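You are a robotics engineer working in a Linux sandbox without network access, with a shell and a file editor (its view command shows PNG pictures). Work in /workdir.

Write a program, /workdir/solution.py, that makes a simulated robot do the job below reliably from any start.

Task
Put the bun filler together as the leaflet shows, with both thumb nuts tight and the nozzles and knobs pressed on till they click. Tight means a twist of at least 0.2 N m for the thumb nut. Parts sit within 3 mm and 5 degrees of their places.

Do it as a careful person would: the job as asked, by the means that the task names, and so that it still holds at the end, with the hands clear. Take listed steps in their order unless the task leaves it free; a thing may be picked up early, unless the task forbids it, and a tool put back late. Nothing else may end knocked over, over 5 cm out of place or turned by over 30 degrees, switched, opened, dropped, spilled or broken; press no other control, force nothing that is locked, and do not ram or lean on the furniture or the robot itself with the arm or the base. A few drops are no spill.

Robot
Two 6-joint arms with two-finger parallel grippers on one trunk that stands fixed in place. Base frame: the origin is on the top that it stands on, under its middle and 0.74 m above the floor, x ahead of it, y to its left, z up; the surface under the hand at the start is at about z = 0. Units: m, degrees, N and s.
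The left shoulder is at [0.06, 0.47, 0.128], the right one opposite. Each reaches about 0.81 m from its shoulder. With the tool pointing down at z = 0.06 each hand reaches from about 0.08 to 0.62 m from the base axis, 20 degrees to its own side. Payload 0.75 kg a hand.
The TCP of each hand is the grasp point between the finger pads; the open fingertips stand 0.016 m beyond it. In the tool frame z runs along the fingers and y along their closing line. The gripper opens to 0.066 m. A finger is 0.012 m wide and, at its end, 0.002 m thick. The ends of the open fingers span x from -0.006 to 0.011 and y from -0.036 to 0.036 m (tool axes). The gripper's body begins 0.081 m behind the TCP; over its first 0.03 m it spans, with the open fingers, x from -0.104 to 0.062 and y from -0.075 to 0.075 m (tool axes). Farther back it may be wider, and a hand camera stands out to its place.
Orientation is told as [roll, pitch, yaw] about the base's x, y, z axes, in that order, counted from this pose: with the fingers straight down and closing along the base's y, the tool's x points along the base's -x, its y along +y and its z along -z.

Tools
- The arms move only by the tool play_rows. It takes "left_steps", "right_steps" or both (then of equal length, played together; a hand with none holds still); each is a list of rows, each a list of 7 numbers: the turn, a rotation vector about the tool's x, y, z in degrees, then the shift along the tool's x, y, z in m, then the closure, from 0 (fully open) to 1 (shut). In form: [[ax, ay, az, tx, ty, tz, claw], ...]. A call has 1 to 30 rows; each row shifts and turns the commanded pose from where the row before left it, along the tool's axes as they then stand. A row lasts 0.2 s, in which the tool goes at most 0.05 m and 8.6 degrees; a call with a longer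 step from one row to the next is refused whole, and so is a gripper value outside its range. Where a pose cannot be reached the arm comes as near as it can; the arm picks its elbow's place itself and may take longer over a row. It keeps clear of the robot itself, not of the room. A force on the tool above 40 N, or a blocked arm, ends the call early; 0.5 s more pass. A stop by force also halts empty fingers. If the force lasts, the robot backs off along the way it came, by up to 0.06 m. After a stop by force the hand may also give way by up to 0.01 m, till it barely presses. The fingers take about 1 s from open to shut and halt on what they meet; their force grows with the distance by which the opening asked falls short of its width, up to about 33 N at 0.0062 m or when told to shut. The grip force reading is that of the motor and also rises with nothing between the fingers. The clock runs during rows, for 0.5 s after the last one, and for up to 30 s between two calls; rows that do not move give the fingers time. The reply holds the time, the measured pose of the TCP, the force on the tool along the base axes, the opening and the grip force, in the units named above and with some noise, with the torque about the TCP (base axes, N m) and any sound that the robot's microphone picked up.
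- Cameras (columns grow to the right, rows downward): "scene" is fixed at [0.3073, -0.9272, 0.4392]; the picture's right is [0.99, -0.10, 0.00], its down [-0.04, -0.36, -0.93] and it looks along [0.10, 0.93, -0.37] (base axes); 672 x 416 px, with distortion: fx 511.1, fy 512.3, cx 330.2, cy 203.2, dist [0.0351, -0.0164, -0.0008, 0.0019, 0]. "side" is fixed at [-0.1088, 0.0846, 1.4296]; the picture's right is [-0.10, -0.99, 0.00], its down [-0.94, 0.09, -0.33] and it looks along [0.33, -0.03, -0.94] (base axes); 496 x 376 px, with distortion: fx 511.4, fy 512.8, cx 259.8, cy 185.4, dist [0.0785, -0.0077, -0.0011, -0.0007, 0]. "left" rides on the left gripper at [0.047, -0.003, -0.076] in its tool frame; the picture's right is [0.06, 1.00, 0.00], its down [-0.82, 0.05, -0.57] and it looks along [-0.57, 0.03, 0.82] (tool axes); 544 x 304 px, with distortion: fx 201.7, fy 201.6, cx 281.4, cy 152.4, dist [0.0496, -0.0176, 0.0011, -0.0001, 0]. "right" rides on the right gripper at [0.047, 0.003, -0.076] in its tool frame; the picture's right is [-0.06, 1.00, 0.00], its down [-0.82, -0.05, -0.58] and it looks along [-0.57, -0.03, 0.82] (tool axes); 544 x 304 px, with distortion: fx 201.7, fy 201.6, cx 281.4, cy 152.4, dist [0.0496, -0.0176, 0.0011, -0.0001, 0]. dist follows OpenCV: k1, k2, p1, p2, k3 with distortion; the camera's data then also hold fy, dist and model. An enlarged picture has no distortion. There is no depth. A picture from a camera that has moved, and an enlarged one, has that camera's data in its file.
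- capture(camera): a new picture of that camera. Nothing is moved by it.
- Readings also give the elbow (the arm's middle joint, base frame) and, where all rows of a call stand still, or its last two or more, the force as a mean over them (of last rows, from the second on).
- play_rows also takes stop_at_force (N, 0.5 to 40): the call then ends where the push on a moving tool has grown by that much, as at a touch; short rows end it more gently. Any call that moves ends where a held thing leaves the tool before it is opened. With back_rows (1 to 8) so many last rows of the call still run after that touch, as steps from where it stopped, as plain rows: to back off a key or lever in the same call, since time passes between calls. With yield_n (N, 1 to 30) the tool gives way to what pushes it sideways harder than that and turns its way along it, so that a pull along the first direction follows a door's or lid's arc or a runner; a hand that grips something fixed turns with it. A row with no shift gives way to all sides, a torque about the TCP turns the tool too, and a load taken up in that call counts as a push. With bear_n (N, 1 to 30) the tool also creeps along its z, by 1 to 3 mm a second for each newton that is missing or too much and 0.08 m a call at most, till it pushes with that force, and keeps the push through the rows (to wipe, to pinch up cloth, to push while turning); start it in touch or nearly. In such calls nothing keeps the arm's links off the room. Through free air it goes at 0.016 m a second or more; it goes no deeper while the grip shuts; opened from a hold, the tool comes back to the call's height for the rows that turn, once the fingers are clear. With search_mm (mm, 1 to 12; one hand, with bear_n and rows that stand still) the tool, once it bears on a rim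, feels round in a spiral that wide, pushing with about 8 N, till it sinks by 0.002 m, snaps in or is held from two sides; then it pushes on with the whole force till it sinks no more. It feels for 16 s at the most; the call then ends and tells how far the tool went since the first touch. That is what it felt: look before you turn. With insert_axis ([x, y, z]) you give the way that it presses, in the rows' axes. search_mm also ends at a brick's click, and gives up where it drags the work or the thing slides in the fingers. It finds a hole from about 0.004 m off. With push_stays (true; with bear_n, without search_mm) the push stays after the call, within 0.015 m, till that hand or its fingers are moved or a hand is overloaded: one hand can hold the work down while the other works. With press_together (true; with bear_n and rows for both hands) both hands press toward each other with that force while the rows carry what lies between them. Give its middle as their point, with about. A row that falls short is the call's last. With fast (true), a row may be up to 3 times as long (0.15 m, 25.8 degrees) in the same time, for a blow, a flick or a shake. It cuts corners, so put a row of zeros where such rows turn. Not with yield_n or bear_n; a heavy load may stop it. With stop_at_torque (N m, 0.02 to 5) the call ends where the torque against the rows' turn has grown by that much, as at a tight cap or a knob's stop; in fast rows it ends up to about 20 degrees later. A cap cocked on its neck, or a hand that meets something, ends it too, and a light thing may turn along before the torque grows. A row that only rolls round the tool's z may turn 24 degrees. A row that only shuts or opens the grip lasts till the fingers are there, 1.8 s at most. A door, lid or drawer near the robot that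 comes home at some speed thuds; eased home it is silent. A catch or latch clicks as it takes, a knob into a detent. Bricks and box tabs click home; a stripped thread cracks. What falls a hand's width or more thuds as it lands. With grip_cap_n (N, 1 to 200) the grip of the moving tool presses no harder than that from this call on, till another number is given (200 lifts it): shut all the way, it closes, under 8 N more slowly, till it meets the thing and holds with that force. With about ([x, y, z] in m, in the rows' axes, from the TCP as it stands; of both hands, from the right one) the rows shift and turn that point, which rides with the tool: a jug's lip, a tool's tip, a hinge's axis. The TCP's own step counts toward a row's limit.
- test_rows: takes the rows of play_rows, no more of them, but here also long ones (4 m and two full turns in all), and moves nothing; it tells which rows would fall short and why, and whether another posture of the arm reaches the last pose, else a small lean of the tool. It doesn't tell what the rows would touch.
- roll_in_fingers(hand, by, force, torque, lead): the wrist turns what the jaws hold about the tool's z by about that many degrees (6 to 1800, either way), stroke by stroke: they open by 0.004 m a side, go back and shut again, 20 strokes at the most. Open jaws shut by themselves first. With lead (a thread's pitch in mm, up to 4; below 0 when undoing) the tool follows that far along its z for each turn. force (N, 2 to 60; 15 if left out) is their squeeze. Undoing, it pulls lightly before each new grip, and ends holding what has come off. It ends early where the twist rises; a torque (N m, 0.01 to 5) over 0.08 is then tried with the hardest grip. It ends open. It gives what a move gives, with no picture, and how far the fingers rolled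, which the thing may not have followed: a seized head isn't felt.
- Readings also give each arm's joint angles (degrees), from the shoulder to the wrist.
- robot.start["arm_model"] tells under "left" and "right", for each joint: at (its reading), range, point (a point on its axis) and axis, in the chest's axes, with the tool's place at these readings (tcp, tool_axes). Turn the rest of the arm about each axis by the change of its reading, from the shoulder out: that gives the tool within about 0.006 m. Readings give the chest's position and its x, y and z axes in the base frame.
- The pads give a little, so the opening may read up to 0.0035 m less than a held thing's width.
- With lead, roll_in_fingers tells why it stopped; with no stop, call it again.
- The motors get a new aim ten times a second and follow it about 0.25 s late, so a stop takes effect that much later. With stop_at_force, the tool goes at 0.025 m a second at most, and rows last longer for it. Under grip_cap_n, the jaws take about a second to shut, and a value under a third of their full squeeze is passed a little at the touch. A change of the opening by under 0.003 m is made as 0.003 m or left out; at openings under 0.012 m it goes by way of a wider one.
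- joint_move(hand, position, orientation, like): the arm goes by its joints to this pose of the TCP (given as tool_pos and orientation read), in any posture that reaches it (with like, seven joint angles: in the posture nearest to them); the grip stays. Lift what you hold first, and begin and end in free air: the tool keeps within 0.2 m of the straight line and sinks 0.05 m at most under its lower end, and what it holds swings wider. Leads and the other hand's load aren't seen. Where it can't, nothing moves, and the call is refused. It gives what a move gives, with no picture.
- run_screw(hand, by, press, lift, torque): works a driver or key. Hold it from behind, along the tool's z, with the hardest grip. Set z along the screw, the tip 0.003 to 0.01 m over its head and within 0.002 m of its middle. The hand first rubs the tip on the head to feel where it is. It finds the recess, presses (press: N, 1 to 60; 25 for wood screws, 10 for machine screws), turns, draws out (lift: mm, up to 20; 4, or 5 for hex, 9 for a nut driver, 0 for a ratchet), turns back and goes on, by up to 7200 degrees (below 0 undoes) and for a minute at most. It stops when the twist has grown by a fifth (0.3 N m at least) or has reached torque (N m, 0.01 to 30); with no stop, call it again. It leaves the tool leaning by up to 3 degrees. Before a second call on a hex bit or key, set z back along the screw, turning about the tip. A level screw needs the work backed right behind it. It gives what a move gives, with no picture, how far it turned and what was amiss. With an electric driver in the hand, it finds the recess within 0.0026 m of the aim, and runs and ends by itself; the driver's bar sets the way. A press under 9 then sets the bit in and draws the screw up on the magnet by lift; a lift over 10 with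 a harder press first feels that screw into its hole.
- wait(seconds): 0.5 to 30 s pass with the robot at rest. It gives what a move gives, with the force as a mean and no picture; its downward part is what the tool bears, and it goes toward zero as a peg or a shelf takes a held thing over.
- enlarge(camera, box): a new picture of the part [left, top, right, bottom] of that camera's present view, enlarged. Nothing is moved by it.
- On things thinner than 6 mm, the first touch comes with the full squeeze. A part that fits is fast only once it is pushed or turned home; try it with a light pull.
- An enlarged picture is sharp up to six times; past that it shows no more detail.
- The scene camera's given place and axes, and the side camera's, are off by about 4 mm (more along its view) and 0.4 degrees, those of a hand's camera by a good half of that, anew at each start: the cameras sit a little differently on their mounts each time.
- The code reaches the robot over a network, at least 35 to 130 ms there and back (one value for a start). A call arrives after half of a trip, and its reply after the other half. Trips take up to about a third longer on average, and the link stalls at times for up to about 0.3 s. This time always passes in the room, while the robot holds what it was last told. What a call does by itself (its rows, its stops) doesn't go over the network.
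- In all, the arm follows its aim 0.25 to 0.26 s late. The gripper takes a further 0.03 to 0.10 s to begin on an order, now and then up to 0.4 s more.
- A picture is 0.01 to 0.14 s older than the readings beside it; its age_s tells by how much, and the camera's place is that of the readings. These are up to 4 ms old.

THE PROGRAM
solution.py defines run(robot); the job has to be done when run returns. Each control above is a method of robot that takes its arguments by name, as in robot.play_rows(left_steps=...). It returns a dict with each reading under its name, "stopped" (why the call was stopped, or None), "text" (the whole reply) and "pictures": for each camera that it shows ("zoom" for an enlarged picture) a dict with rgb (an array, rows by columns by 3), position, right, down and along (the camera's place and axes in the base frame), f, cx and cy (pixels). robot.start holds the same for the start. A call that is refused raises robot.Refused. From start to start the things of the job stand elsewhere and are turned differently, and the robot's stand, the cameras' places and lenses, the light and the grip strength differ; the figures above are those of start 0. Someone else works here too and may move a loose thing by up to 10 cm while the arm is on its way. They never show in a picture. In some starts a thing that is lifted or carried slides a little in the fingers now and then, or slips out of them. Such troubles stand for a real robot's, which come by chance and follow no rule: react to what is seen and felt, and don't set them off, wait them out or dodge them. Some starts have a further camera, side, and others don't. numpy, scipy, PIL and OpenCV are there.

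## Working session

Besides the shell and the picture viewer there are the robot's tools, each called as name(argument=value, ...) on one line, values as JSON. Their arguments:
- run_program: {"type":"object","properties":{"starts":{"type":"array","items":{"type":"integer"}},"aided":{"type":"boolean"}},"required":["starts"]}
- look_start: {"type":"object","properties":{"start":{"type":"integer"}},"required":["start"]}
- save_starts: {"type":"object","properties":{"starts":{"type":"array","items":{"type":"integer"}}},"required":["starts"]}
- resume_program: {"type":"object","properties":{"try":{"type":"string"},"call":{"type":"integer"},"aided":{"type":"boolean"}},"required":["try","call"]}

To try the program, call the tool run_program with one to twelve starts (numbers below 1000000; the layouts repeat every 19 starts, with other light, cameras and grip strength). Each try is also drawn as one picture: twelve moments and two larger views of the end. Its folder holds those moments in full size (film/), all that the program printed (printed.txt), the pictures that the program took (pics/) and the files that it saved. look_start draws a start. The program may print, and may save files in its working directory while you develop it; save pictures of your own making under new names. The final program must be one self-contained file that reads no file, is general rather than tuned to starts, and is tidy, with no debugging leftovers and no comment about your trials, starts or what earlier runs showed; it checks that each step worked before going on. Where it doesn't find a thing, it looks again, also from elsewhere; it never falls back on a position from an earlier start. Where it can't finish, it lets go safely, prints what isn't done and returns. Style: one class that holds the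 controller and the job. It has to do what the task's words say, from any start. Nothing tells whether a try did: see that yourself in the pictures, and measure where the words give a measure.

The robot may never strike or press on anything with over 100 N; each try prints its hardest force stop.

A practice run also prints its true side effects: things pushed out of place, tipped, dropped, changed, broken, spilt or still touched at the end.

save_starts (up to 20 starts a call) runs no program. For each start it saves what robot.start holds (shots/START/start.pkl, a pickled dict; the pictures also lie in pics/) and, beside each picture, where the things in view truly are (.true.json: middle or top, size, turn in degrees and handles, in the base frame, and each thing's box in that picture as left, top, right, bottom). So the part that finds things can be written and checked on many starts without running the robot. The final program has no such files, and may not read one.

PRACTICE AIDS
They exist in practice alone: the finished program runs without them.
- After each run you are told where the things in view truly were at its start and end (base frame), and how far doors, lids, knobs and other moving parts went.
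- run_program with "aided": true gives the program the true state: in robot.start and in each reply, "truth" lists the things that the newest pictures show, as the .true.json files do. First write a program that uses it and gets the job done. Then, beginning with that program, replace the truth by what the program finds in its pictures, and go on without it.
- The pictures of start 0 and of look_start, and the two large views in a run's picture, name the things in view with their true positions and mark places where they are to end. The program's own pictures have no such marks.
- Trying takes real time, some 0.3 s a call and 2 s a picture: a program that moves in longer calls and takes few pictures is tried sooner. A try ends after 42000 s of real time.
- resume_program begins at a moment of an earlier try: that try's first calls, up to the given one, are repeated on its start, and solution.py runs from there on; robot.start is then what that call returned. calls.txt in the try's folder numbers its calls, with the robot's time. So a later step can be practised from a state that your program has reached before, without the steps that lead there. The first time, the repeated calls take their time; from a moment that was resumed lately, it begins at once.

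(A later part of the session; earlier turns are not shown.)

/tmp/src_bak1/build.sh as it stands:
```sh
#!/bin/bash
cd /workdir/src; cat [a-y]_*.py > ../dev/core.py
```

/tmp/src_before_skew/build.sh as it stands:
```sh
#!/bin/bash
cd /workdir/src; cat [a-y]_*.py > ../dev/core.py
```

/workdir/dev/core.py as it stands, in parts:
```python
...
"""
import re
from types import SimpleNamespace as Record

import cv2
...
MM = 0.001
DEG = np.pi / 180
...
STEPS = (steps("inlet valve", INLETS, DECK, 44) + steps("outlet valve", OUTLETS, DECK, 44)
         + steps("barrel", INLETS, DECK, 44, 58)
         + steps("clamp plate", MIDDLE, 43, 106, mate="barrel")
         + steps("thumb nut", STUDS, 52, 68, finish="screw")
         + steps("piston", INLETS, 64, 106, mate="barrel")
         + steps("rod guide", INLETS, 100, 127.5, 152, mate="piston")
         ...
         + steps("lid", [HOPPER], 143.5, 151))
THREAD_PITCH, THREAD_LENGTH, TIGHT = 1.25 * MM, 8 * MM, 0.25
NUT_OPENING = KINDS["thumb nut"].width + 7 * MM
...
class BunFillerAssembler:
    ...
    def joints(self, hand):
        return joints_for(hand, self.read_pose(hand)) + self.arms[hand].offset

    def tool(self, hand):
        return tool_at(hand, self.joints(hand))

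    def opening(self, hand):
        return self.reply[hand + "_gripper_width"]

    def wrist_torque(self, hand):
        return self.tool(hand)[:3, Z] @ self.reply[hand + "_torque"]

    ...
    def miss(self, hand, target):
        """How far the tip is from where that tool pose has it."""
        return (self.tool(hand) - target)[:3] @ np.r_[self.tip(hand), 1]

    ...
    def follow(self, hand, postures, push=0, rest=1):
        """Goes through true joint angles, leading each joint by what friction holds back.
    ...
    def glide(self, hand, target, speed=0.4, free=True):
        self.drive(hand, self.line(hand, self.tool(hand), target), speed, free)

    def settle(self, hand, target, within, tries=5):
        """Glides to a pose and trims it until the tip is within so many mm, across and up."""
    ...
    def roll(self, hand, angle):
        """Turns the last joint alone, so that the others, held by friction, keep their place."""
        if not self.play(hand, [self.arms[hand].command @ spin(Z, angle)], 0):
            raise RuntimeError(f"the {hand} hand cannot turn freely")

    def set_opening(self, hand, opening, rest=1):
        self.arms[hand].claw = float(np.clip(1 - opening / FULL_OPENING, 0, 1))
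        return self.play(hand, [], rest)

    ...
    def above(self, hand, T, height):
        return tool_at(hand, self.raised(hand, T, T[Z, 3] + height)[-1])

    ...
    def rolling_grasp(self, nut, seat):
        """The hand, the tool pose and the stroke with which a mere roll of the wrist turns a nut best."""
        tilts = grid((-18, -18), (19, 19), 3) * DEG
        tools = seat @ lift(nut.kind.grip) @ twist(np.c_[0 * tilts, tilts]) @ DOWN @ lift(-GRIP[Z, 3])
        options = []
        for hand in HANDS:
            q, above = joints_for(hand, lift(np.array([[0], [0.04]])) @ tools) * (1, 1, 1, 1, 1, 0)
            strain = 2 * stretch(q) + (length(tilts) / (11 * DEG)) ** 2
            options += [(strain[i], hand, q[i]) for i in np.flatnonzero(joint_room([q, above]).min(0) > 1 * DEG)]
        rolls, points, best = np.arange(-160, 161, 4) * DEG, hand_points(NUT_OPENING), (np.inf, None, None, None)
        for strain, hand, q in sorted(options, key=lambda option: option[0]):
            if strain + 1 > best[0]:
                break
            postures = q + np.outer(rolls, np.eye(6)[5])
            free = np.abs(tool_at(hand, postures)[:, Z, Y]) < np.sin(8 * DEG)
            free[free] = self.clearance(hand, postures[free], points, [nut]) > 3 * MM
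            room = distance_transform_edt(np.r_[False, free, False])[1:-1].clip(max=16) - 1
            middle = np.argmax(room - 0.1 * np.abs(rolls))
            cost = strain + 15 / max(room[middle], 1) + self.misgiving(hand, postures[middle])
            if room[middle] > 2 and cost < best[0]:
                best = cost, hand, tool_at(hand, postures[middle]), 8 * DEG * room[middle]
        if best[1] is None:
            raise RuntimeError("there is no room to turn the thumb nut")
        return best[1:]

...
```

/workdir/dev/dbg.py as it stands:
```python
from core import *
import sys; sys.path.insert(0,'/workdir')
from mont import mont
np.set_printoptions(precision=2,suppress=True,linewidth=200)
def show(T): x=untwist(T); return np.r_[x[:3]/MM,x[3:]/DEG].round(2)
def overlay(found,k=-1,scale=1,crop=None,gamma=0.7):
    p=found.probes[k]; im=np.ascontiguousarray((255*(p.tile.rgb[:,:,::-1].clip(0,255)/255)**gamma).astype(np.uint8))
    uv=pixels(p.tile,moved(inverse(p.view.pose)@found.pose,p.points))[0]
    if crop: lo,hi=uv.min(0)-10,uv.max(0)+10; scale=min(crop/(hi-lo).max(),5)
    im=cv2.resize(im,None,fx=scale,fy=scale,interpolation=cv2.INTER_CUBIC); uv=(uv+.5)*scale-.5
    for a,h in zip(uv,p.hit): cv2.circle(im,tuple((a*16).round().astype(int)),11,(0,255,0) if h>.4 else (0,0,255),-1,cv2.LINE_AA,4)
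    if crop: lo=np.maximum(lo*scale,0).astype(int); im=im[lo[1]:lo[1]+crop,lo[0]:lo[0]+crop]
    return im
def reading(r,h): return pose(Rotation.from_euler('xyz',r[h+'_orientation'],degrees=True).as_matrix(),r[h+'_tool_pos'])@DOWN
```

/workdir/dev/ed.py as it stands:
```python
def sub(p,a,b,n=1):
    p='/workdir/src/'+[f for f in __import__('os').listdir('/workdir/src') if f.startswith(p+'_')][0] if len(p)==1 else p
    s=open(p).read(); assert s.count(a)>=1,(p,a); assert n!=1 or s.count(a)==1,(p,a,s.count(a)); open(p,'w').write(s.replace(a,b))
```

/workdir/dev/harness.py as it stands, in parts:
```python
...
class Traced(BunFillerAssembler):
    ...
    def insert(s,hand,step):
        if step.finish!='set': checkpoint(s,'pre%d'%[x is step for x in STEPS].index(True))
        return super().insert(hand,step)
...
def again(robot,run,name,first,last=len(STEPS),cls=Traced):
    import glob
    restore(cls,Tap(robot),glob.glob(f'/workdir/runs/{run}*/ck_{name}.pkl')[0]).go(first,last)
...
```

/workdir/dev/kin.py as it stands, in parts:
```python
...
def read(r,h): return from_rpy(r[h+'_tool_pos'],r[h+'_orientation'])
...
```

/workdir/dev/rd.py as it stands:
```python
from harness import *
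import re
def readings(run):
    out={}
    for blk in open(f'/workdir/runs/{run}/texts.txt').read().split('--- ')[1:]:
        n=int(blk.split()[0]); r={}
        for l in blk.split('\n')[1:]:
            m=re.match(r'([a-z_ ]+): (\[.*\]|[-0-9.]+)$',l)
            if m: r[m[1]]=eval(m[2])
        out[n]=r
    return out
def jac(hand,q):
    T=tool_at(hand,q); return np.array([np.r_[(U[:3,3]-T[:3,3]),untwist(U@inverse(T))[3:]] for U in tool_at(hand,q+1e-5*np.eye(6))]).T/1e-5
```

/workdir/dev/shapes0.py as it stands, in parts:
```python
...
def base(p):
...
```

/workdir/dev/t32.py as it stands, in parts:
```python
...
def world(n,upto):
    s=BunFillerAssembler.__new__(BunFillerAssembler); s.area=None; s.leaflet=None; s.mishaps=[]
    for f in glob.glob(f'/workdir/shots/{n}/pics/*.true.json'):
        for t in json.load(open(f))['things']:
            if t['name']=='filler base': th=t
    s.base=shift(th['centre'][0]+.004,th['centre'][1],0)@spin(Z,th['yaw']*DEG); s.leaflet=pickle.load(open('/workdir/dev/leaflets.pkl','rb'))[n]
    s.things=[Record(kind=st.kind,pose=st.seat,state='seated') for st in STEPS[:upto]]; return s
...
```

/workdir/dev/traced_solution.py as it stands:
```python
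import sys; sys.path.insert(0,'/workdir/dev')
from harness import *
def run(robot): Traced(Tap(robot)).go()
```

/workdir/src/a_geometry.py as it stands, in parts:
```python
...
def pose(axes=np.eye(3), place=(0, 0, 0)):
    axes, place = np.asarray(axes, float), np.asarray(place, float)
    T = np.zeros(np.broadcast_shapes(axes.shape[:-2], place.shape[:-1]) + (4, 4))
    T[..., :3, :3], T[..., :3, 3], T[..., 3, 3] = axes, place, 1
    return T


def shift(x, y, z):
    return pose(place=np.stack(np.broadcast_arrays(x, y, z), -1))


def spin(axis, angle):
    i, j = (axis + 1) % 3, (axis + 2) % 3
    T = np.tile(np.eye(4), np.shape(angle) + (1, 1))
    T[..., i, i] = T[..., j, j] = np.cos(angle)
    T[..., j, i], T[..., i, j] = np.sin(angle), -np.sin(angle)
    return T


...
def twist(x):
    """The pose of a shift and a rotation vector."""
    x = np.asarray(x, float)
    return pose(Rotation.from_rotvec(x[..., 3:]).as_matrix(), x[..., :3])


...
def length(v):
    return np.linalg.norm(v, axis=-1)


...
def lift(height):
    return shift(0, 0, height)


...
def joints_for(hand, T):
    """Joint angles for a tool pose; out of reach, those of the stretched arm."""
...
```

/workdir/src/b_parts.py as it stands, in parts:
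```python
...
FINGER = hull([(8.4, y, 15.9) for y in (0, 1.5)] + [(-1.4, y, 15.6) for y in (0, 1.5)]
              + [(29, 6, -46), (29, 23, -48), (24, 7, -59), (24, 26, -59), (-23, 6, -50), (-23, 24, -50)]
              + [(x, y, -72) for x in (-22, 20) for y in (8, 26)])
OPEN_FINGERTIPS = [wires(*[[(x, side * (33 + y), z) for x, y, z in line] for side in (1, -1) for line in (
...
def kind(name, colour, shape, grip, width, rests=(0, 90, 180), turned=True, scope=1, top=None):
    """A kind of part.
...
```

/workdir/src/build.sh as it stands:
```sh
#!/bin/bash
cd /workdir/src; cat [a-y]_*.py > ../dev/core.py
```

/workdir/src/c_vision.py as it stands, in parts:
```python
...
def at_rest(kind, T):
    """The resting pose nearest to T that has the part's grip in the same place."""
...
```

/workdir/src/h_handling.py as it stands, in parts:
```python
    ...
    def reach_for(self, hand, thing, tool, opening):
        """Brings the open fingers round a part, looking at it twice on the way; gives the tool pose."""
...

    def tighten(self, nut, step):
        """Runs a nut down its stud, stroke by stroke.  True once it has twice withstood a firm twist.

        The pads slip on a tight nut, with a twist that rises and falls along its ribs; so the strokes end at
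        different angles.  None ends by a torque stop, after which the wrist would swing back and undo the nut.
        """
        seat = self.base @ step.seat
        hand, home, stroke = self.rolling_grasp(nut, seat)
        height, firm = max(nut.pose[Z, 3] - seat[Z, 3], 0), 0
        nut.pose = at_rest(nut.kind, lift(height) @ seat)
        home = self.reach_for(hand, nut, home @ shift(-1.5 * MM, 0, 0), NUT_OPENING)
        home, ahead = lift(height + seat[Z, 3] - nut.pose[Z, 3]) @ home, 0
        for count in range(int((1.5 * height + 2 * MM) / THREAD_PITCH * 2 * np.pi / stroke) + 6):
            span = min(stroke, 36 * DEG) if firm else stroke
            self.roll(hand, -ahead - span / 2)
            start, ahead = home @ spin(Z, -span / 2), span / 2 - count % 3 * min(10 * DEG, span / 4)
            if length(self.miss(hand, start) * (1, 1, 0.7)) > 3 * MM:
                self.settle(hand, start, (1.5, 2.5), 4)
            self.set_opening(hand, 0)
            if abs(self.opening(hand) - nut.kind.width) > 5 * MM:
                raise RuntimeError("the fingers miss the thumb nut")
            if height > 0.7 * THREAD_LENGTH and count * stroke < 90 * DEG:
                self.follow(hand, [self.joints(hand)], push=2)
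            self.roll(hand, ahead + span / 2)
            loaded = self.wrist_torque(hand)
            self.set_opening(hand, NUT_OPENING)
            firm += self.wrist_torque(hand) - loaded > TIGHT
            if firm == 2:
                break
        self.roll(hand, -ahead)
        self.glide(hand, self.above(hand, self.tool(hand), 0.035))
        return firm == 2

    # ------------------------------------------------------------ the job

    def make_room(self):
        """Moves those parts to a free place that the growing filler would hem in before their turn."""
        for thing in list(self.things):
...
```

```bash
cd /workdir && for s in 31 29; do ./lg 045 $s | awk '/STEP 7/{p=1} /STEP 9/{p=0} p' | grep -E "STEP|STROKES|turn|SCREWED|PLACED|PRINT|checkpoint" | cut -c1-130 | awk '!/turn/ || $(NF-2)>0.13 || NR%4==0'; done; cat dev/t55.py
```

```text
[371 558s] STEP 7 thumb nut
[380 570s] checkpoint pre7
[400 597s] PLACED thumb nut [0.3 0. 8.4 -0.4 -1.5 -0.] clicked False 
[400 597s] STROKES left40 tilt3,-6/e44 1s
[414 618s] turn 1 [1.6 2. -3.] twist 1.24 windup 4.74
[430 634s] turn 4 [1.8 3.7 -4.] twist 1.15 windup 4.78
[432 637s] SCREWED True 4
[436 642s] PLACED thumb nut [-0.2 -0.2 8.4 -0.8 -0.7 0.] clicked False 
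[436 642s] STROKES left40 tilt3,-6/e44 1s
[449 659s] turn 1 [1.7 2.6 -1.6] twist 1.05 windup 4.23
[466 676s] turn 4 [2. 3.6 -3.2] twist 0.97 windup 3.85
[468 678s] SCREWED True 4
[472 683s] PLACED thumb nut [-0.3 -0.2 8. -0.7 -0.6 -0.] clicked False 
[472 683s] STROKES left40 tilt3,-6/e44 1s
[485 700s] turn 1 [1.6 2.4 0.2] twist 1.00 windup 3.93
[504 720s] turn 4 [1.4 1.8 2.4] twist 0.54 windup 2.61
[506 722s] SCREWED True 4
[510 727s] PLACED thumb nut [-0.2 -0.2 7.6 -0.6 -0.7 -0.] clicked False 
[510 727s] PRINT Setback: the thumb nut is not home
[513 731s] STEP 7 thumb nut
[515 731s] PLACED thumb nut [-0.2 -0.2 8.1 -0.5 -0.6 -0.] clicked False 
[515 731s] STROKES left40 tilt3,-6/e44 1s
[528 748s] turn 1 [1.6 1.7 -4.4] twist 0.88 windup 3.38
[547 768s] turn 4 [1.8 3.2 -1.1] twist 0.86 windup 3.39
[549 771s] SCREWED True 4
[551 771s] PLACED thumb nut [-0.6 1. 8.1 -0.9 0. 0.] clicked False 
[551 771s] STROKES left40 tilt3,-6/e44 1s
[562 783s] turn 1 [1.9 2.7 -4.] twist 1.13 windup 4.72
[580 801s] turn 4 [2. 3.6 -2.1] twist 1.12 windup 4.41
[582 804s] SCREWED True 4
[584 804s] PLACED thumb nut [-0.5 0.8 7.7 -0.5 0. 0.] clicked False 
[584 804s] STROKES left40 tilt3,-6/e44 1s
[596 817s] turn 1 [1.5 2.7 0.4] twist 1.10 windup 4.17
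[613 834s] turn 4 [1.7 3.9 -0.6] twist 0.91 windup 3.98
[615 836s] SCREWED True 4
[617 836s] PLACED thumb nut [-0.5 1.1 7.2 -0.5 0.1 -0.] clicked False 
[617 836s] PRINT Setback: the thumb nut is not home
[620 840s] STEP 7 thumb nut
[622 840s] PLACED thumb nut [-0.9 1. 5.2 -0.2 -0.3 -0.] clicked False 
[622 840s] STROKES left48 tilt-0,-6/e38 1s
[635 855s] turn 1 [1.8 2.2 1.4] twist 1.04 windup 3.82
[715 936s] turn 19 [2.3 3.8 -1.5] twist 0.19 windup 0.66
[727 948s] turn 22 [2.5 4.3 -1.6] twist 0.31 windup 0.80
[729 950s] SCREWED True 22
[731 950s] PLACED thumb nut [-0.5 0.9 5.4 -0.8 -0. 0.] clicked False 
[731 950s] STROKES left48 tilt-0,-6/e38 1s
[745 966s] turn 1 [1.2 2. 1.8] twist 0.80 windup 3.55
[823 1045s] turn 19 [1.3 1.5 1.2] twist 0.06 windup 0.44
[895 1114s] turn 37 [1.5 2.4 0.4] twist 0.04 windup 0.69
[899 1118s] turn 38 [1.5 2.8 -2.8] twist 0.22 windup 1.24
[903 1122s] turn 39 [1. 4.1 -1.9] twist 0.35 windup 1.93
[905 1125s] SCREWED True 39
[907 1125s] PLACED thumb nut [-0.4 0.7 1.2 -0.4 0.3 0.] clicked False 
[907 1125s] checkpoint 7
[907 1125s] STEP 8 thumb nut
[917 1140s] checkpoint pre8
[928 1155s] PLACED thumb nut [0.3 0.1 8.5 0.3 -1.2 -0.] clicked False truth thumb nut [2. 2. 8.] tilt 0
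[928 1155s] STROKES right120 tilt0,-0/e65 0s
[991 1240s] turn 13 [2.4 0.3 -2.1] twist -0.01 windup 0.39
[1021 1280s] turn 20 [5.3 0.2 -0.9] twist 0.32 windup 2.01
[1025 1284s] turn 21 [4.7 4. 0.2] twist 0.17 windup 1.31
[1030 1289s] turn 22 [0.8 0.4 0.9] twist 0.51 windup 2.36
[1032 1292s] SCREWED True 22
[1036 1296s] PLACED thumb nut [-0.4 -0.3 -0.6 -1.1 -0.3 -0.] clicked False truth thumb nut [2. 2. 0.] tilt 0
[1036 1296s] checkpoint 8
[344 533s] STEP 7 thumb nut
[354 548s] checkpoint pre7
[368 572s] PLACED thumb nut [0.3 -0. 8.8 -0.8 -0.6 0.] clicked False 
[368 572s] STROKES left48 tilt-0,-6/e55 1s
[379 586s] turn 1 [1.8 1.3 -2.3] twist 0.91 windup 3.64
[455 666s] turn 19 [1.6 1.2 -3.9] twist 0.03 windup 0.30
[530 742s] turn 37 [1.7 1.4 -2.5] twist 0.07 windup 0.40
[629 843s] turn 61 [1.5 1.9 -0.4] twist 0.08 windup 0.31
[641 855s] turn 64 [2.1 3.3 1.6] twist 0.40 windup -0.10
[643 858s] SCREWED True 64
[647 862s] PLACED thumb nut [0.2 -0. 2.7 -0.6 -0.5 0.] clicked False 
[647 862s] STROKES left48 tilt-0,-6/e55 1s
[658 877s] turn 1 [1.4 0.9 0.3] twist 0.87 windup 3.67
[709 929s] turn 13 [1.8 2.1 -3.6] twist 0.12 windup 0.36
[728 948s] turn 17 [0.8 -1. 2.2] twist 0.45 windup 2.24
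[730 950s] SCREWED True 17
[734 955s] PLACED thumb nut [0.2 -0. 1.3 -0.5 -0.4 0.] clicked False 
[734 955s] checkpoint 7
[734 955s] STEP 8 thumb nut
[758 992s] checkpoint pre8
[784 1027s] PLACED thumb nut [0.5 0.3 9.5 -0.2 -0.4 0.] clicked False truth thumb nut [-6. 1. 8.] tilt 0
[784 1027s] STROKES right120 tilt-0,-0/e66 0s
[870 1151s] turn 19 [1.2 0.4 -0.2] twist 0.08 windup 0.44
[878 1163s] turn 21 [-8.4 -0.5 2.3] twist 0.21 windup 0.29
[881 1167s] PRINT Setback: the right hand does not get to its place
[884 1172s] STEP 8 thumb nut
[888 1175s] PLACED thumb nut [0. 0.8 0.8 -0.4 -1.6 0.] clicked False truth thumb nut [-3. 1. 0.] tilt 0
[888 1175s] STROKES right120 tilt0,-0/e65 0s
[900 1192s] turn 1 [-4.1 4.2 2.1] twist 0.59 windup 0.32
[903 1197s] PRINT Setback: the right hand does not get to its place
[906 1200s] STEP 8 thumb nut
[910 1204s] PLACED thumb nut [0.3 0.6 2.6 -1.1 0.4 0.] clicked False truth thumb nut [-2. 2. 0.] tilt 0
[910 1204s] STROKES right120 tilt8,1/e64 1s
[923 1223s] PRINT Setback: the right hand cannot turn freely
[926 1227s] STEP 8 thumb nut
[930 1232s] PLACED thumb nut [-0.2 -0.2 1.1 -1. 0.8 0.] clicked False truth thumb nut [-6. -1. 0.] tilt 0
[930 1232s] STROKES right120 tilt8,1/e64 1s
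[940 1247s] turn 1 [1.2 -0.8 -3.2] twist 0.43 windup 0.17
[944 1251s] turn 2 [-0.2 1.3 -3.1] twist 0.35 windup 1.61
[946 1254s] SCREWED True 2
[950 1259s] PLACED thumb nut [-0.2 -0.2 1.1 -1.1 0.7 0.] clicked False truth thumb nut [-6. -0. 0.] tilt 0
[950 1259s] checkpoint 8
from rd import *
for run in ('045_start29','045_start31','045_start38'):
    R=readings(run); d=load(f'/workdir/runs/{run}/ck_7.pkl'); s=BunFillerAssembler.__new__(BunFillerAssembler); vars(s).update(d['st'])
    s.things=[t for t in s.things if not(t.kind.name=='thumb nut' and t.state=='seated')]
    log=open(f'/workdir/runs/{run}/log.txt').read(); log=log[:log.index('STEP 8')]; print(run,show(s.base)); k=0
    for m in re.finditer(r'\[(\d+) \d+s\] +turn (\d+) .*twist (\S+) windup (\S+)',log):
        n=int(m[1])-1; tw=float(m[3]); hand='left'
        if R[n]['left_gripper_width']>.031 or (tw<.3 and int(m[2])%3!=1): continue
        k+=1
        if k>14 and tw<.3: continue
        r=R[n]; q=joints_for(hand,reading(r,hand))+s.arms[hand].offset; T=tool_at(hand,q); pts=hand_points(NUT_OPENING); c=moved(T,pts); g=s.gaps(c); i=g.argmin()
        print('  ',n,m[2],'tw',tw,'q6 %.0f'%(q[5]/DEG),'gap %.1f'%(g[i]/MM),(pts[i]/MM).round(),'in base',(moved(inverse(s.base),c[i:i+1])[0]/MM).round(),'M tool',(T[:3,:3].T@r['left_torque']).round(2),'z %.0f'%(T[2,3]/MM))
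```

```bash
cd /workdir && export PYTHONPATH=dev:$PYTHONPATH && python dev/t55.py 2>&1 | cut -c1-150 | head -70; cat dev/t32.py; cat dev/t45.py
```

```text
045_start29 [416.84  35.5    0.    -0.    -0.   -91.58]
   378 1 tw 0.91 q6 -116 gap 4.3 [-23.  41. -50.] in base [-62. -17. 124.] M tool [ 0.51 -0.86 -1.05] z 78
   405 7 tw 0.07 q6 -119 gap 6.6 [-23.  41. -50.] in base [-61. -19. 130.] M tool [-0.66 -0.05 -0.06] z 84
   430 13 tw 0.04 q6 -119 gap 5.9 [-23.  41. -50.] in base [-61. -18. 124.] M tool [-0.24  0.01 -0.04] z 77
   454 19 tw 0.03 q6 -119 gap 6.2 [ 8. 17. 16.] in base [-23.   1.  58.] M tool [-0.18 -0.05 -0.06] z 76
   481 25 tw 0.08 q6 -119 gap 6.0 [-23.  41. -50.] in base [-61. -18. 127.] M tool [-0.32  0.01 -0.08] z 81
   505 31 tw 0.08 q6 -119 gap 6.1 [-23.  41. -50.] in base [-61. -18. 125.] M tool [-0.31 -0.01 -0.08] z 79
   529 37 tw 0.07 q6 -119 gap 5.9 [-23.  41. -50.] in base [-61. -18. 124.] M tool [-0.2  -0.02 -0.06] z 77
   553 43 tw 0.01 q6 -119 gap 6.1 [-23.  41. -50.] in base [-61. -18. 123.] M tool [-0.25 -0.04 -0.06] z 76
   578 49 tw 0.02 q6 -118 gap 5.5 [-23.  41. -50.] in base [-62. -19. 130.] M tool [-0.47 -0.08 -0.06] z 83
   603 55 tw 0.08 q6 -119 gap 8.0 [-23.  41. -50.] in base [-59. -19. 126.] M tool [ 0.07  0.06 -0.05] z 79
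   628 61 tw 0.08 q6 -118 gap 5.0 [-23.  41. -50.] in base [-62. -18. 126.] M tool [-0.64 -0.02 -0.04] z 80
   640 64 tw 0.4 q6 -119 gap 4.4 [-23.  41. -50.] in base [-63. -18. 128.] M tool [-0.28 -0.82 -0.43] z 82
   657 1 tw 0.87 q6 -116 gap 4.4 [-23.  41. -50.] in base [-62. -17. 127.] M tool [ 0.35 -0.96 -1.  ] z 80
   683 7 tw -0.01 q6 -119 gap 6.9 [-23.  41. -50.] in base [-60. -19. 129.] M tool [-0.34 -0.16 -0.06] z 82
   727 17 tw 0.45 q6 -129 gap 12.1 [-1. 17. 16.] in base [-27.   2.  65.] M tool [-0.3  -0.08 -0.45] z 82
045_start31 [436.03  14.39   0.    -0.    -0.   -91.33]
   413 1 tw 1.24 q6 -121 gap 4.0 [-23.  30. -59.] in base [-60. -11. 132.] M tool [ 0.3  -1.34 -1.29] z 77
   429 4 tw 1.15 q6 -123 gap 3.7 [-23.  23. -50.] in base [-59.  -4. 123.] M tool [ 0.53 -1.17 -1.26] z 76
   448 1 tw 1.05 q6 -121 gap 4.0 [-23.  30. -59.] in base [-60. -10. 133.] M tool [ 0.32 -1.17 -1.16] z 78
   465 4 tw 0.97 q6 -122 gap 3.8 [-23.  23. -50.] in base [-59.  -3. 124.] M tool [ 0.02 -1.29 -1.08] z 77
   484 1 tw 1.0 q6 -121 gap 4.2 [-23.  30. -59.] in base [-60. -11. 135.] M tool [ 0.2  -1.08 -1.05] z 80
   503 4 tw 0.54 q6 -121 gap 4.0 [-23.  30. -59.] in base [-60. -11. 137.] M tool [-0.28 -0.72 -0.58] z 82
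   527 1 tw 0.88 q6 -120 gap 4.2 [-23.  30. -59.] in base [-60. -10. 130.] M tool [ 0.3  -1.17 -1.06] z 76
   546 4 tw 0.86 q6 -121 gap 3.8 [-23.  30. -59.] in base [-60. -11. 134.] M tool [-0.2  -1.02 -0.9 ] z 79
   561 1 tw 1.13 q6 -121 gap 4.0 [-23.  30. -59.] in base [-60. -11. 131.] M tool [ 0.35 -1.39 -1.3 ] z 76
   579 4 tw 1.12 q6 -122 gap 3.6 [-23.  23. -50.] in base [-59.  -3. 124.] M tool [ 0.15 -1.34 -1.19] z 78
   595 1 tw 1.1 q6 -121 gap 3.9 [-23.  30. -59.] in base [-60. -11. 135.] M tool [ 0.2  -1.32 -1.2 ] z 80
   612 4 tw 0.91 q6 -122 gap 3.5 [-23.  23. -50.] in base [-59.  -4. 126.] M tool [ 0.58 -0.72 -0.96] z 79
   634 1 tw 1.04 q6 -116 gap 3.8 [-23.  41. -50.] in base [-63. -17. 128.] M tool [ 0.46 -1.   -1.13] z 81
   661 7 tw 0.0 q6 -118 gap 5.6 [-23.  41. -50.] in base [-62. -19. 127.] M tool [-0.32 -0.02 -0.06] z 80
   726 22 tw 0.31 q6 -119 gap 3.9 [-23.  41. -50.] in base [-63. -18. 125.] M tool [-1.11 -0.73 -0.3 ] z 78
   744 1 tw 0.8 q6 -116 gap 3.8 [-23.  41. -50.] in base [-63. -18. 128.] M tool [-0.08 -0.92 -0.92] z 82
   902 39 tw 0.35 q6 -138 gap 8.5 [ 8. 17. 16.] in base [-20.   2.  60.] M tool [-0.41  0.02 -0.37] z 78
045_start38 [408.18   7.07   0.     0.     0.   -89.77]
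   382 1 tw 0.88 q6 -124 gap 5.1 [-23.  30. -59.] in base [-59. -11. 131.] M tool [-0.01 -1.24 -1.03] z 77
   400 4 tw 0.68 q6 -125 gap 4.8 [-23.  30. -59.] in base [-59. -11. 135.] M tool [-0.59 -1.06 -0.68] z 80
   417 1 tw 0.61 q6 -123 gap 5.0 [-23.  30. -59.] in base [-59. -10. 131.] M tool [ 0.23 -0.58 -0.66] z 77
   435 4 tw 1.11 q6 -127 gap 4.4 [-23.  23. -50.] in base [-58.  -5. 126.] M tool [ 0.28 -1.23 -1.14] z 80
   452 1 tw 0.66 q6 -123 gap 5.1 [-23.  30. -59.] in base [-59. -10. 132.] M tool [ 0.1  -0.88 -0.81] z 77
   473 4 tw 0.34 q6 -124 gap 4.8 [-23.  30. -59.] in base [-59. -11. 135.] M tool [-0.27 -0.3  -0.37] z 80
   500 1 tw 0.66 q6 -123 gap 5.0 [-23.  30. -59.] in base [-59. -10. 135.] M tool [-0.07 -0.8  -0.73] z 80
   520 4 tw 0.68 q6 -125 gap 4.7 [-23.  30. -59.] in base [-60. -11. 136.] M tool [-0.23 -0.81 -0.66] z 82
   537 1 tw 0.9 q6 -124 gap 4.7 [-23.  30. -59.] in base [-59. -11. 133.] M tool [ 0.04 -1.24 -1.09] z 78
   555 4 tw 0.48 q6 -124 gap 4.8 [-23.  30. -59.] in base [-59. -11. 136.] M tool [-0.41 -0.94 -0.52] z 81
   572 1 tw 0.69 q6 -124 gap 4.7 [-23.  30. -59.] in base [-59. -11. 131.] M tool [ 0.04 -0.83 -0.78] z 76
   589 4 tw 0.6 q6 -125 gap 4.9 [-23.  30. -59.] in base [-59. -11. 132.] M tool [-0.41 -0.93 -0.61] z 77
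   611 1 tw 0.82 q6 -124 gap 5.0 [-23.  30. -59.] in base [-59. -12. 133.] M tool [ 0.21 -0.97 -0.97] z 78
   630 4 tw 0.66 q6 -125 gap 4.8 [-23.  30. -59.] in base [-59. -11. 135.] M tool [-0.14 -0.93 -0.71] z 80
   645 1 tw 0.61 q6 -123 gap 5.0 [-23.  30. -59.] in base [-59. -11. 136.] M tool [-0.05 -0.85 -0.67] z 81
   658 4 tw 0.88 q6 -126 gap 4.6 [-23.  30. -59.] in base [-60. -11. 131.] M tool [-0.29 -1.34 -0.96] z 76
   673 1 tw 0.33 q6 -122 gap 5.0 [-23.  30. -59.] in base [-59. -10. 135.] M tool [-0.31 -0.6  -0.41] z 80
   687 4 tw 0.59 q6 -125 gap 4.9 [-23.  30. -59.] in base [-59. -11. 132.] M tool [ 0.1  -0.55 -0.64] z 77
   706 1 tw 0.41 q6 -129 gap 3.5 [-93.  23. -89.] in base [-131.    5.  155.] M tool [-0.33 -0.78 -0.43] z 77
   761 13 tw 0.55 q6 -131 gap 3.2 [-93.  23. -89.] in base [-132.    2.  154.] M tool [ 0.01 -0.75 -0.58] z 77
   790 4 tw 0.39 q6 -130 gap 3.4 [-22.  25. -72.] in base [-61. -11. 146.] M tool [-0.41 -0.61 -0.42] z 79
   802 7 tw 0.39 q6 -129 gap 3.5 [-22.  25. -72.] in base [-61. -10. 144.] M tool [-0.36 -0.67 -0.41] z 78
   842 7 tw 0.53 q6 -131 gap 3.3 [-93.  23. -89.] in base [-131.    2.  155.] M tool [-0.18 -0.78 -0.56] z 77
   881 16 tw 0.65 q6 -131 gap 3.6 [-22.  25. -72.] in base [-61. -11. 145.] M tool [ 0.06 -0.72 -0.66] z 79
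from harness import *
import json,glob
def world(n,upto):
    s=BunFillerAssembler.__new__(BunFillerAssembler); s.area=None; s.leaflet=None; s.mishaps=[]
    for f in glob.glob(f'/workdir/shots/{n}/pics/*.true.json'):
        for t in json.load(open(f))['things']:
            if t['name']=='filler base': th=t
    s.base=shift(th['centre'][0]+.004,th['centre'][1],0)@spin(Z,th['yaw']*DEG); s.leaflet=pickle.load(open('/workdir/dev/leaflets.pkl','rb'))[n]
    s.things=[Record(kind=st.kind,pose=st.seat,state='seated') for st in STEPS[:upto]]; return s
if __name__=='__main__':
  for n in range(19):
    out=[]
    for i in map(int,sys.argv[1:]):
        s=world(n,i); step=STEPS[i]; site=s.seat_site(step); th=Record(kind=step.kind); o=[]
        for h in np.flatnonzero(np.isfinite(site.costs.min(1).ravel())):
            c,T=s.best_grasp(th,site,h)
            if T is not None: o.append((c,h,T))
        o.sort(key=lambda x:x[0])
        for c,h,T in o[:2]:
            hand=HANDS[h//72]; q=joints_for(hand,T); r=np.array(s.stroke_range(hand,T@GRIP@inverse(ROLLING_GRIP),.0346))/DEG if step.finish=='screw' else ''
            out.append(f'{i}:{hand[0]} c{c:.1f} lean{(h%72)*5-175} e{q[2]/DEG:.0f} {r}')
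    print(n,' | '.join(out))
from t38 import *
for n in map(int,sys.argv[1:]):
  for dx in (None,.150):
    s=full(n); out=[]
    if dx:
        if n not in (13,16,17,8): continue
        s.leaflet=shift(s.base[0,3]+dx-s.leaflet[0,3],0,0)@s.leaflet
    t=time.process_time()
    def pick(m): out.append(f'ROOM {m.thing.kind.name} {m.hand[0]} c{m.cost:.0f} sl{m.take[2,1]/DEG:.0f}'); s.arms={m.hand:Record(move=m)}
    def put(m): m.thing.pose=m.place; out.append(f'->{(m.place[:2,3]/MM).round()}')
    s.pick_up=pick; s.put_down=put; s.make_room(); out.append('%.0fs'%(time.process_time()-t))
    for i,step in enumerate(STEPS):
        loose=[t for t in s.things if t.kind is step.kind and t.state=='loose']; t=time.process_time()
        ms=[m for t in loose for m in [s.plan(t,step)] if m]; t=time.process_time()-t
        if ms:
            m=min(ms,key=lambda m:m.cost); off=(inverse(m.thing.pose)@m.take@GRIP)[0,3]; m.thing.state='seated'; m.thing.pose=step.seat
            out.append(f'{i}:{m.cost:.0f}{"" if m.place is None else "*"}'+(f'/sl{m.take[2,1]/DEG:.0f}' if abs(m.take[2,1])>.1 else '')+('/off' if abs(off)>.01 and not step.kind.turned else '')+(f'({t:.0f}s)' if t>8 else ''))
        else:
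            if loose: out.append(f'{i}:NONE'); s.things=[t for t in s.things if t is not loose[0]]
            s.things.append(Record(kind=step.kind,state='seated',pose=step.seat))
    print(n,dx,' '.join(out),flush=True)
```

```bash
cd /workdir && export PYTHONPATH=dev:$PYTHONPATH && cat > dev/t56.py <<'E'
from t32 import *
for n in range(19):
    out=[]
    for i in (7,8):
        s=world(n,i); step=STEPS[i]; nut=Record(kind=step.kind,pose=s.base@step.seat,state='loose')
        try:
            h,T,st=s.rolling_grasp(nut,s.base@step.seat); out.append(h+'%.0f'%(st/DEG)+' tilt%.0f,%.0f/e%.0f'%(T[2,0]/DEG,T[2,1]/DEG,joints_for(h,T)[2]/DEG))
        except RuntimeError as e: out.append('NONE')
    print(n,out,flush=True)
E
python dev/t56.py > /tmp/a.txt; python - <<'E'
from ed import *
sub('b',"(-23, 6, -50), (-23, 24, -50)]","(-28, 6, -50), (-28, 24, -50)]")
sub('b',"for x in (-22, 20) for y in (8, 26)","for x in (-26, 20) for y in (8, 26)")
E
bash src/build.sh; python dev/t56.py > /tmp/b.txt; paste /tmp/a.txt /tmp/b.txt
```

```text
0 ['left40 tilt3,-6/e51', 'right120 tilt0,-0/e75']	0 ['left32 tilt-0,-6/e46', 'right120 tilt0,-0/e75']
1 ['left40 tilt-3,-3/e61', 'right120 tilt0,-0/e84']	1 ['left56 tilt9,4/e52', 'right120 tilt0,-0/e84']
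2 ['right56 tilt0,0/e67', 'left120 tilt-8,-1/e58']	2 ['right56 tilt-6,-1/e60', 'left120 tilt-8,-1/e58']
3 ['right64 tilt-9,-3/e49', 'right120 tilt0,-0/e84']	3 ['right64 tilt-9,-3/e49', 'right120 tilt0,-0/e84']
4 ['left56 tilt-3,-0/e85', 'left120 tilt-3,-6/e51']	4 ['left64 tilt9,1/e81', 'left88 tilt-3,6/e51']
5 ['right64 tilt-9,-3/e56', 'right120 tilt0,-0/e91']	5 ['right64 tilt-9,-3/e56', 'right120 tilt0,-0/e91']
6 ['left48 tilt-3,-3/e59', 'right120 tilt-2,-2/e60']	6 ['left40 tilt-3,-3/e59', 'right120 tilt-2,-2/e60']
7 ['right64 tilt-9,-3/e50', 'right120 tilt0,-0/e85']	7 ['right64 tilt-9,-3/e50', 'right120 tilt0,-0/e85']
8 ['right64 tilt-6,-3/e54', 'right120 tilt0,-0/e89']	8 ['right64 tilt-6,-4/e54', 'right120 tilt0,-0/e89']
9 ['left48 tilt-3,0/e66', 'right120 tilt-4,-0/e62']	9 ['left64 tilt9,1/e60', 'right120 tilt-4,-0/e62']
10 ['left40 tilt3,-3/e56', 'right120 tilt0,-0/e66']	10 ['left40 tilt0,-6/e56', 'right120 tilt0,-0/e66']
11 ['left40 tilt-3,-3/e61', 'right120 tilt0,-0/e84']	11 ['left56 tilt9,4/e52', 'right120 tilt0,-0/e84']
12 ['left40 tilt3,-6/e42', 'right120 tilt0,-0/e63']	12 ['left24 tilt3,-6/e42', 'right120 tilt0,-0/e63']
13 ['right64 tilt-9,-3/e49', 'right120 tilt0,-0/e84']	13 ['right64 tilt-9,-3/e49', 'right120 tilt0,-0/e84']
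14 ['left40 tilt-0,-3/e58', 'right120 tilt-0,-0/e70']	14 ['left32 tilt0,-3/e58', 'right120 tilt-0,-0/e70']
15 ['right64 tilt-9,-3/e49', 'right120 tilt0,-0/e84']	15 ['right64 tilt-9,-3/e49', 'right120 tilt0,-0/e84']
16 ['right64 tilt-9,-3/e49', 'right120 tilt0,-0/e84']	16 ['right64 tilt-9,-3/e49', 'right120 tilt0,-0/e84']
17 ['right64 tilt-9,-3/e50', 'right120 tilt0,-0/e85']	17 ['right64 tilt-9,-3/e50', 'right120 tilt0,-0/e85']
18 ['right64 tilt-9,-3/e47', 'right120 tilt-0,-0/e83']	18 ['right64 tilt-9,-3/e47', 'right120 tilt-0,-0/e83']
```

```bash
cd /workdir && export PYTHONPATH=dev:$PYTHONPATH && python - <<'E'
from ed import *
s=open('src/h_handling.py').read()
a=s.index('    def tighten('); b=s.index('    # ------------------------------------------------------------ the job')
new='''    def tighten(self, nut, step):
        """Runs a nut down its stud, stroke by stroke.  True once it has twice withstood a firm twist.

        Only the short strokes near the thread's end count: in a long one a finger may meet the hopper, and the
        pads would ride off a tight nut.  They slip on it with a twist that rises and falls along its ribs, so the
        strokes end at different angles.  None ends by a torque stop, after which the wrist would swing back.
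        """
        seat = self.base @ step.seat
        hand, home, swing = self.rolling_grasp(nut, seat)
        height = max(nut.pose[Z, 3] - seat[Z, 3], 0)
        nut.pose = at_rest(nut.kind, lift(height) @ seat)
        home = self.reach_for(hand, nut, home @ shift(-1.5 * MM, 0, 0), NUT_OPENING)
        home = lift(height + seat[Z, 3] - nut.pose[Z, 3]) @ home
        left, ahead, firm, shares = min(height, THREAD_LENGTH + MM), 0, 0, cycle((0.7, 0.4, 0.1))
        while firm < 2 and left > -4 * MM:
            short = left < LAST_TURNS
            back = min(swing, 25 * DEG) if short else swing
            self.roll(hand, -ahead - back)
            start, ahead = home @ spin(Z, -back), back * next(shares) if short else back
            if length(self.miss(hand, start) * (1, 1, 0.7)) > 3 * MM:
                self.settle(hand, start, (1.5, 2.5), 4)
            self.set_opening(hand, 0)
            if abs(self.opening(hand) - nut.kind.width) > 5 * MM:
                raise RuntimeError("the fingers miss the thumb nut")
            if left > THREAD_LENGTH - 0.3 * MM:
                self.follow(hand, [self.joints(hand)], push=2)
            self.roll(hand, back + ahead)
            loaded = self.wrist_torque(hand)
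            self.set_opening(hand, NUT_OPENING)
            left -= THREAD_PITCH * (back + ahead) / (2 * np.pi)
            if self.wrist_torque(hand) - loaded > TIGHT:
                firm, left = firm + short, min(left, LAST_TURNS)
        self.roll(hand, -ahead)
        self.glide(hand, self.above(hand, self.tool(hand), 0.035))
        return firm == 2

'''
open('src/h_handling.py','w').write(s[:a]+new+s[b:])
E
grep -n "push=2" -B2 src/h_handling.py | head
```

```text
303-                raise RuntimeError("the fingers miss the thumb nut")
304-            if left > THREAD_LENGTH - 0.3 * MM:
305:                self.follow(hand, [self.joints(hand)], push=2)
```

```bash
cd /workdir && export PYTHONPATH=dev:$PYTHONPATH && python - <<'E'
from ed import *
sub('h',"height = max(nut.pose[Z, 3] - seat[Z, 3], 0)\n        nut.pose","height = np.clip(nut.pose[Z, 3] - seat[Z, 3], 0, THREAD_LENGTH + MM)\n        nut.pose")
sub('h',"left, ahead, firm, shares = min(height, THREAD_LENGTH + MM), 0, 0,","left, ahead, firm, shares = height, 0, 0,")
sub('h',"if left > THREAD_LENGTH - 0.3 * MM:","if left > max(height - 0.3 * MM, 0.7 * THREAD_LENGTH):")
sub('b',"THREAD_PITCH, THREAD_LENGTH, TIGHT = 1.25 * MM, 8 * MM, 0.25","THREAD_PITCH, THREAD_LENGTH, LAST_TURNS, TIGHT = 1.25 * MM, 8 * MM, 2.8 * MM, 0.25")
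sub('a',"import re\n","import re\nfrom itertools import cycle\n")
sub('g',"The hand, the tool pose and the stroke with which a mere roll of the wrist turns a nut best.","The hand and the tool pose in which a mere roll of the wrist turns a nut best, and its swing each way.")
sub('g',"[nut]) > 3 * MM","[nut]) > 2 * MM")
sub('g',"if room[middle] > 2 and","if room[middle] > 1 and")
sub('g',"8 * DEG * room[middle]","4 * DEG * room[middle]")
sub('/workdir/dev/harness.py',"h+'%.0f'%(st/DEG)","h+'%.0f'%(2*st/DEG)")
sub('/workdir/dev/t56.py',"(st/DEG)","(2*st/DEG)")
E
bash src/build.sh; python dev/t56.py; awk 'length>120' dev/core.py; ./lg 045 31 | grep "checkpoint"| head -12
```

```text
0 ['left32 tilt3,-6/e51', 'right120 tilt0,-0/e75']
1 ['left64 tilt6,1/e54', 'right120 tilt0,-0/e84']
2 ['right56 tilt-3,-0/e64', 'left120 tilt-8,-1/e58']
3 ['right64 tilt-9,-3/e49', 'right120 tilt0,-0/e84']
4 ['left72 tilt9,-2/e78', 'left88 tilt-6,3/e51']
5 ['right72 tilt-9,-3/e56', 'right120 tilt0,-0/e91']
6 ['left40 tilt-3,-3/e59', 'right120 tilt-2,-2/e60']
7 ['right72 tilt-9,-3/e50', 'right120 tilt0,-0/e85']
8 ['right64 tilt-6,-4/e54', 'right120 tilt0,-0/e89']
9 ['left72 tilt9,1/e60', 'right120 tilt-4,-0/e62']
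10 ['left40 tilt0,-6/e56', 'right120 tilt0,-0/e66']
11 ['left64 tilt6,1/e54', 'right120 tilt0,-0/e84']
12 ['left32 tilt3,-6/e42', 'right120 tilt0,-0/e63']
13 ['right64 tilt-9,-3/e49', 'right120 tilt0,-0/e84']
14 ['left40 tilt-4,-6/e57', 'right120 tilt-0,-0/e70']
15 ['right64 tilt-9,-3/e49', 'right120 tilt0,-0/e84']
16 ['right64 tilt-9,-3/e49', 'right120 tilt0,-0/e84']
17 ['right64 tilt-9,-3/e50', 'right120 tilt0,-0/e85']
18 ['right56 tilt-12,-1/e52', 'right120 tilt-0,-0/e83']
[69 108s] checkpoint bearings
[129 217s] checkpoint search
[129 217s] checkpoint room
[156 261s] checkpoint 0
[209 335s] checkpoint 1
[236 367s] checkpoint 2
[263 401s] checkpoint 3
[288 435s] checkpoint 4
[327 495s] checkpoint 5
[371 558s] checkpoint 6
[380 570s] checkpoint pre7
[907 1125s] checkpoint 7
```

```bash
cd /workdir && cat > solution.py <<'E'
import sys; sys.path.insert(0,'/workdir/dev')
from harness import *
def run(robot): again(robot,'045_start31','6',7,9)
E
```

```text
(no output)
```

resume_program(try="045_start31", call=371, aided=true)

```text
start 31: the program ran to its end; ended at 1230 s after 623 calls; force stops 0; side effects: none; picture: runs/046_start31/film.png
truly, at the start (base frame, m): filler base middle [0.437, 0.015, 0.076], turned -90.0 degrees; inlet valve middle [0.277, 0.172, 0.011], turned -1.0 degrees; outlet valve middle [0.257, -0.146, 0.011], turned 178.0 degrees; pump barrel middle [0.407, 0.257, 0.035], turned 13.0 degrees; piston middle [0.574, -0.354, 0.044], turned 24.0 degrees; rod guide middle [0.079, -0.09, 0.008], turned -19.0 degrees; inlet valve middle [0.199, 0.201, 0.011], turned 51.0 degrees; outlet valve middle [0.26, 0.046, 0.011], turned -124.0 degrees; pump barrel middle [0.397, 0.4, 0.035], turned -60.0 degrees; piston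 middle [0.248, -0.374, 0.044], turned 115.0 degrees; rod guide middle [0.487, -0.249, 0.008], turned 170.0 degrees; clamp plate middle [0.172, 0.305, 0.005], turned 179.0 degrees; push bar middle [0.13, 0.004, 0.007], turned -16.0 degrees; hopper lid middle [0.513, 0.318, 0.018], turned 89.0 degrees; thumb nut middle [0.409, -0.455, 0.011], turned 42.0 degrees; nozzle middle [0.499, -0.342, 0.018], turned -91.0 degrees
truly, at the end (base frame, m): filler base middle [0.437, 0.015, 0.076], turned -90.0 degrees; inlet valve middle [0.454, -0.072, 0.047], turned -32.0 degrees; outlet valve middle [0.398, -0.018, 0.047], turned 178.0 degrees; pump barrel middle [0.453, -0.018, 0.071], turned -1.0 degrees; piston middle [0.574, -0.354, 0.044], turned 24.0 degrees; rod guide middle [0.079, -0.09, 0.008], turned -19.0 degrees; inlet valve middle [0.454, -0.017, 0.048], turned 65.0 degrees; outlet valve middle [0.398, -0.072, 0.047], turned -155.0 degrees; pump barrel middle [0.454, -0.071, 0.071], turned -125.0 degrees; piston middle [0.248, -0.374, 0.044], turned 115.0 degrees; rod guide middle [0.487, -0.249, 0.008], turned 170.0 degrees; clamp plate middle [0.453, -0.046, 0.048], turned 90.0 degrees; push bar middle [0.13, 0.004, 0.007], turned -16.0 degrees; hopper lid middle [0.513, 0.318, 0.018], turned 89.0 degrees; thumb nut middle [0.454, -0.13, 0.063], turned 95.0 degrees; nozzle middle [0.499, -0.342, 0.018], turned -91.0 degrees
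```

```bash
cd /workdir; ./lg 046 31 | grep -E "STEP|STROKES|turn|SCREWED|PLACED|PRINT|checkpoint" | cut -c1-130; cp dev/traced_solution.py solution.py
```

```text
[371 558s] STEP 7 thumb nut
[380 569s] checkpoint pre7
[395 589s] PLACED thumb nut [0.2 -0.1 8.1 -0.1 -1.4 0.] clicked False 
[395 589s] STROKES left32 tilt3,-6/e44 1s
[408 609s] turn 1 [1.5 2.8 -2.8] twist 0.05 windup 0.43
[422 624s] turn 3 [0.9 0.9 -0.5] twist 0.12 windup 0.64
[442 644s] turn 7 [0.6 0.2 2.4] twist 0.09 windup 0.79
[458 661s] turn 11 [0.9 1.3 2.7] twist 0.12 windup 0.61
[466 669s] turn 13 [0.7 0.7 4.] twist 0.03 windup 0.28
[471 674s] turn 14 [1. 1.4 -0.5] twist 0.14 windup 0.84
[475 678s] turn 15 [1.5 2.9 -2.7] twist 0.11 windup 0.75
[491 694s] turn 18 [1. 1.3 -0.7] twist 0.11 windup 0.40
[495 698s] turn 19 [1.3 1.8 -0.7] twist 0.07 windup 0.73
[499 702s] turn 20 [0.9 1.6 0.] twist 0.11 windup 0.89
[511 714s] turn 23 [1.3 1.3 -2.4] twist 0.13 windup 1.09
[519 722s] turn 25 [1.1 2. -1.5] twist 0.10 windup 0.82
[535 738s] turn 29 [1.2 2. -3.3] twist 0.10 windup 0.81
[544 747s] turn 31 [0.7 1.1 1.] twist 0.05 windup 0.45
[571 775s] turn 37 [0.4 0.1 1.9] twist 0.05 windup 0.72
[581 785s] turn 39 [1. 2.9 1.] twist 0.11 windup 1.11
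[599 802s] turn 43 [0.2 -0.1 0.7] twist 0.09 windup 0.86
[621 824s] turn 47 [0.6 1.4 0.4] twist 0.12 windup 0.89
[629 833s] turn 49 [0.7 1. -0.9] twist 0.11 windup 0.54
[656 858s] turn 55 [0.7 2.1 0.4] twist 0.10 windup 0.89
[660 862s] turn 56 [0.7 2.7 1.4] twist 0.14 windup 0.90
[664 866s] turn 57 [0.4 2.4 3.3] twist 0.10 windup 0.90
[674 875s] turn 59 [0.5 2.4 -0.1] twist 0.15 windup 1.22
[684 885s] turn 61 [0.6 1.8 1.5] twist 0.08 windup 0.25
[697 898s] turn 64 [0.7 2. -1.3] twist 0.12 windup 0.91
[701 902s] turn 65 [0.6 2.4 -4.3] twist 0.10 windup 1.04
[710 910s] turn 67 [0.4 0.6 2.8] twist 0.00 windup 0.94
[719 918s] turn 69 [0.4 1.8 -2.] twist 0.12 windup 0.72
[737 935s] turn 73 [0.6 1.9 0.] twist 0.07 windup 0.62
[755 952s] turn 77 [0.4 1.9 -0.7] twist 0.14 windup 0.80
[763 959s] turn 79 [0.8 2.1 -1.4] twist 0.07 windup 0.49
[776 972s] turn 82 [0.7 1.9 -1.4] twist 0.24 windup 1.08
[780 976s] turn 83 [0.4 -0.6 0.2] twist 0.35 windup 2.46
[784 979s] turn 84 [0.2 0.3 1.] twist 0.40 windup 2.06
[786 982s] SCREWED True 84
[790 986s] PLACED thumb nut [-0.2 -0.2 1.2 -0.5 -0.6 -0.] clicked False 
[790 986s] checkpoint 7
[790 986s] STEP 8 thumb nut
[800 1001s] checkpoint pre8
[820 1026s] PLACED thumb nut [0.4 0.4 8.5 0.2 -0.6 -0.] clicked False truth thumb nut [2. 2. 8.] tilt 0
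[820 1026s] STROKES right120 tilt-0,-0/e65 0s
[831 1041s] turn 1 [1. 0.5 -2.8] twist -0.04 windup 0.09
[858 1078s] turn 7 [0.7 0.2 1.4] twist -0.04 windup 0.60
[885 1115s] turn 13 [0.5 0.4 0.9] twist -0.02 windup 0.61
[911 1142s] turn 19 [1.7 1. -1.9] twist -0.06 windup 0.71
[935 1166s] turn 25 [2.5 1.6 -3.2] twist 0.16 windup 0.72
[947 1178s] turn 28 [2.6 1.6 -3.1] twist 0.34 windup 1.27
[951 1182s] turn 29 [2. 1.5 -3.1] twist 0.20 windup 1.22
[959 1191s] turn 31 [2.1 1.3 -3.4] twist 0.20 windup 0.81
[963 1194s] turn 32 [2.1 1.6 -3.3] twist 0.25 windup 1.40
[975 1207s] turn 35 [1.5 1.2 -3.2] twist 0.21 windup 1.51
[983 1215s] turn 37 [2.4 1.4 -3.1] twist 0.27 windup 1.50
[985 1218s] SCREWED True 37
[989 1222s] PLACED thumb nut [-0.2 -0.2 0.7 -0.8 -0.4 -0.] clicked False truth thumb nut [2. 2. 0.] tilt 0
[989 1222s] checkpoint 8
[994 1230s] checkpoint end
```

```bash
cd /workdir && export PYTHONPATH=dev:$PYTHONPATH && python - <<'E'
from ed import *
sub('h',"left, ahead, firm, shares = height, 0, 0, cycle((0.7, 0.4, 0.1))","left, ahead, firm = height, 0, 0")
sub('h',"back * next(shares) if short else back","back * self.random.uniform(-0.2, 0.75) if short else back")
sub('a',"from itertools import cycle\n","")
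E
bash src/build.sh; cat solution.py
```

```text
import sys; sys.path.insert(0,'/workdir/dev')
from harness import *
def run(robot): Traced(Tap(robot)).go()
```

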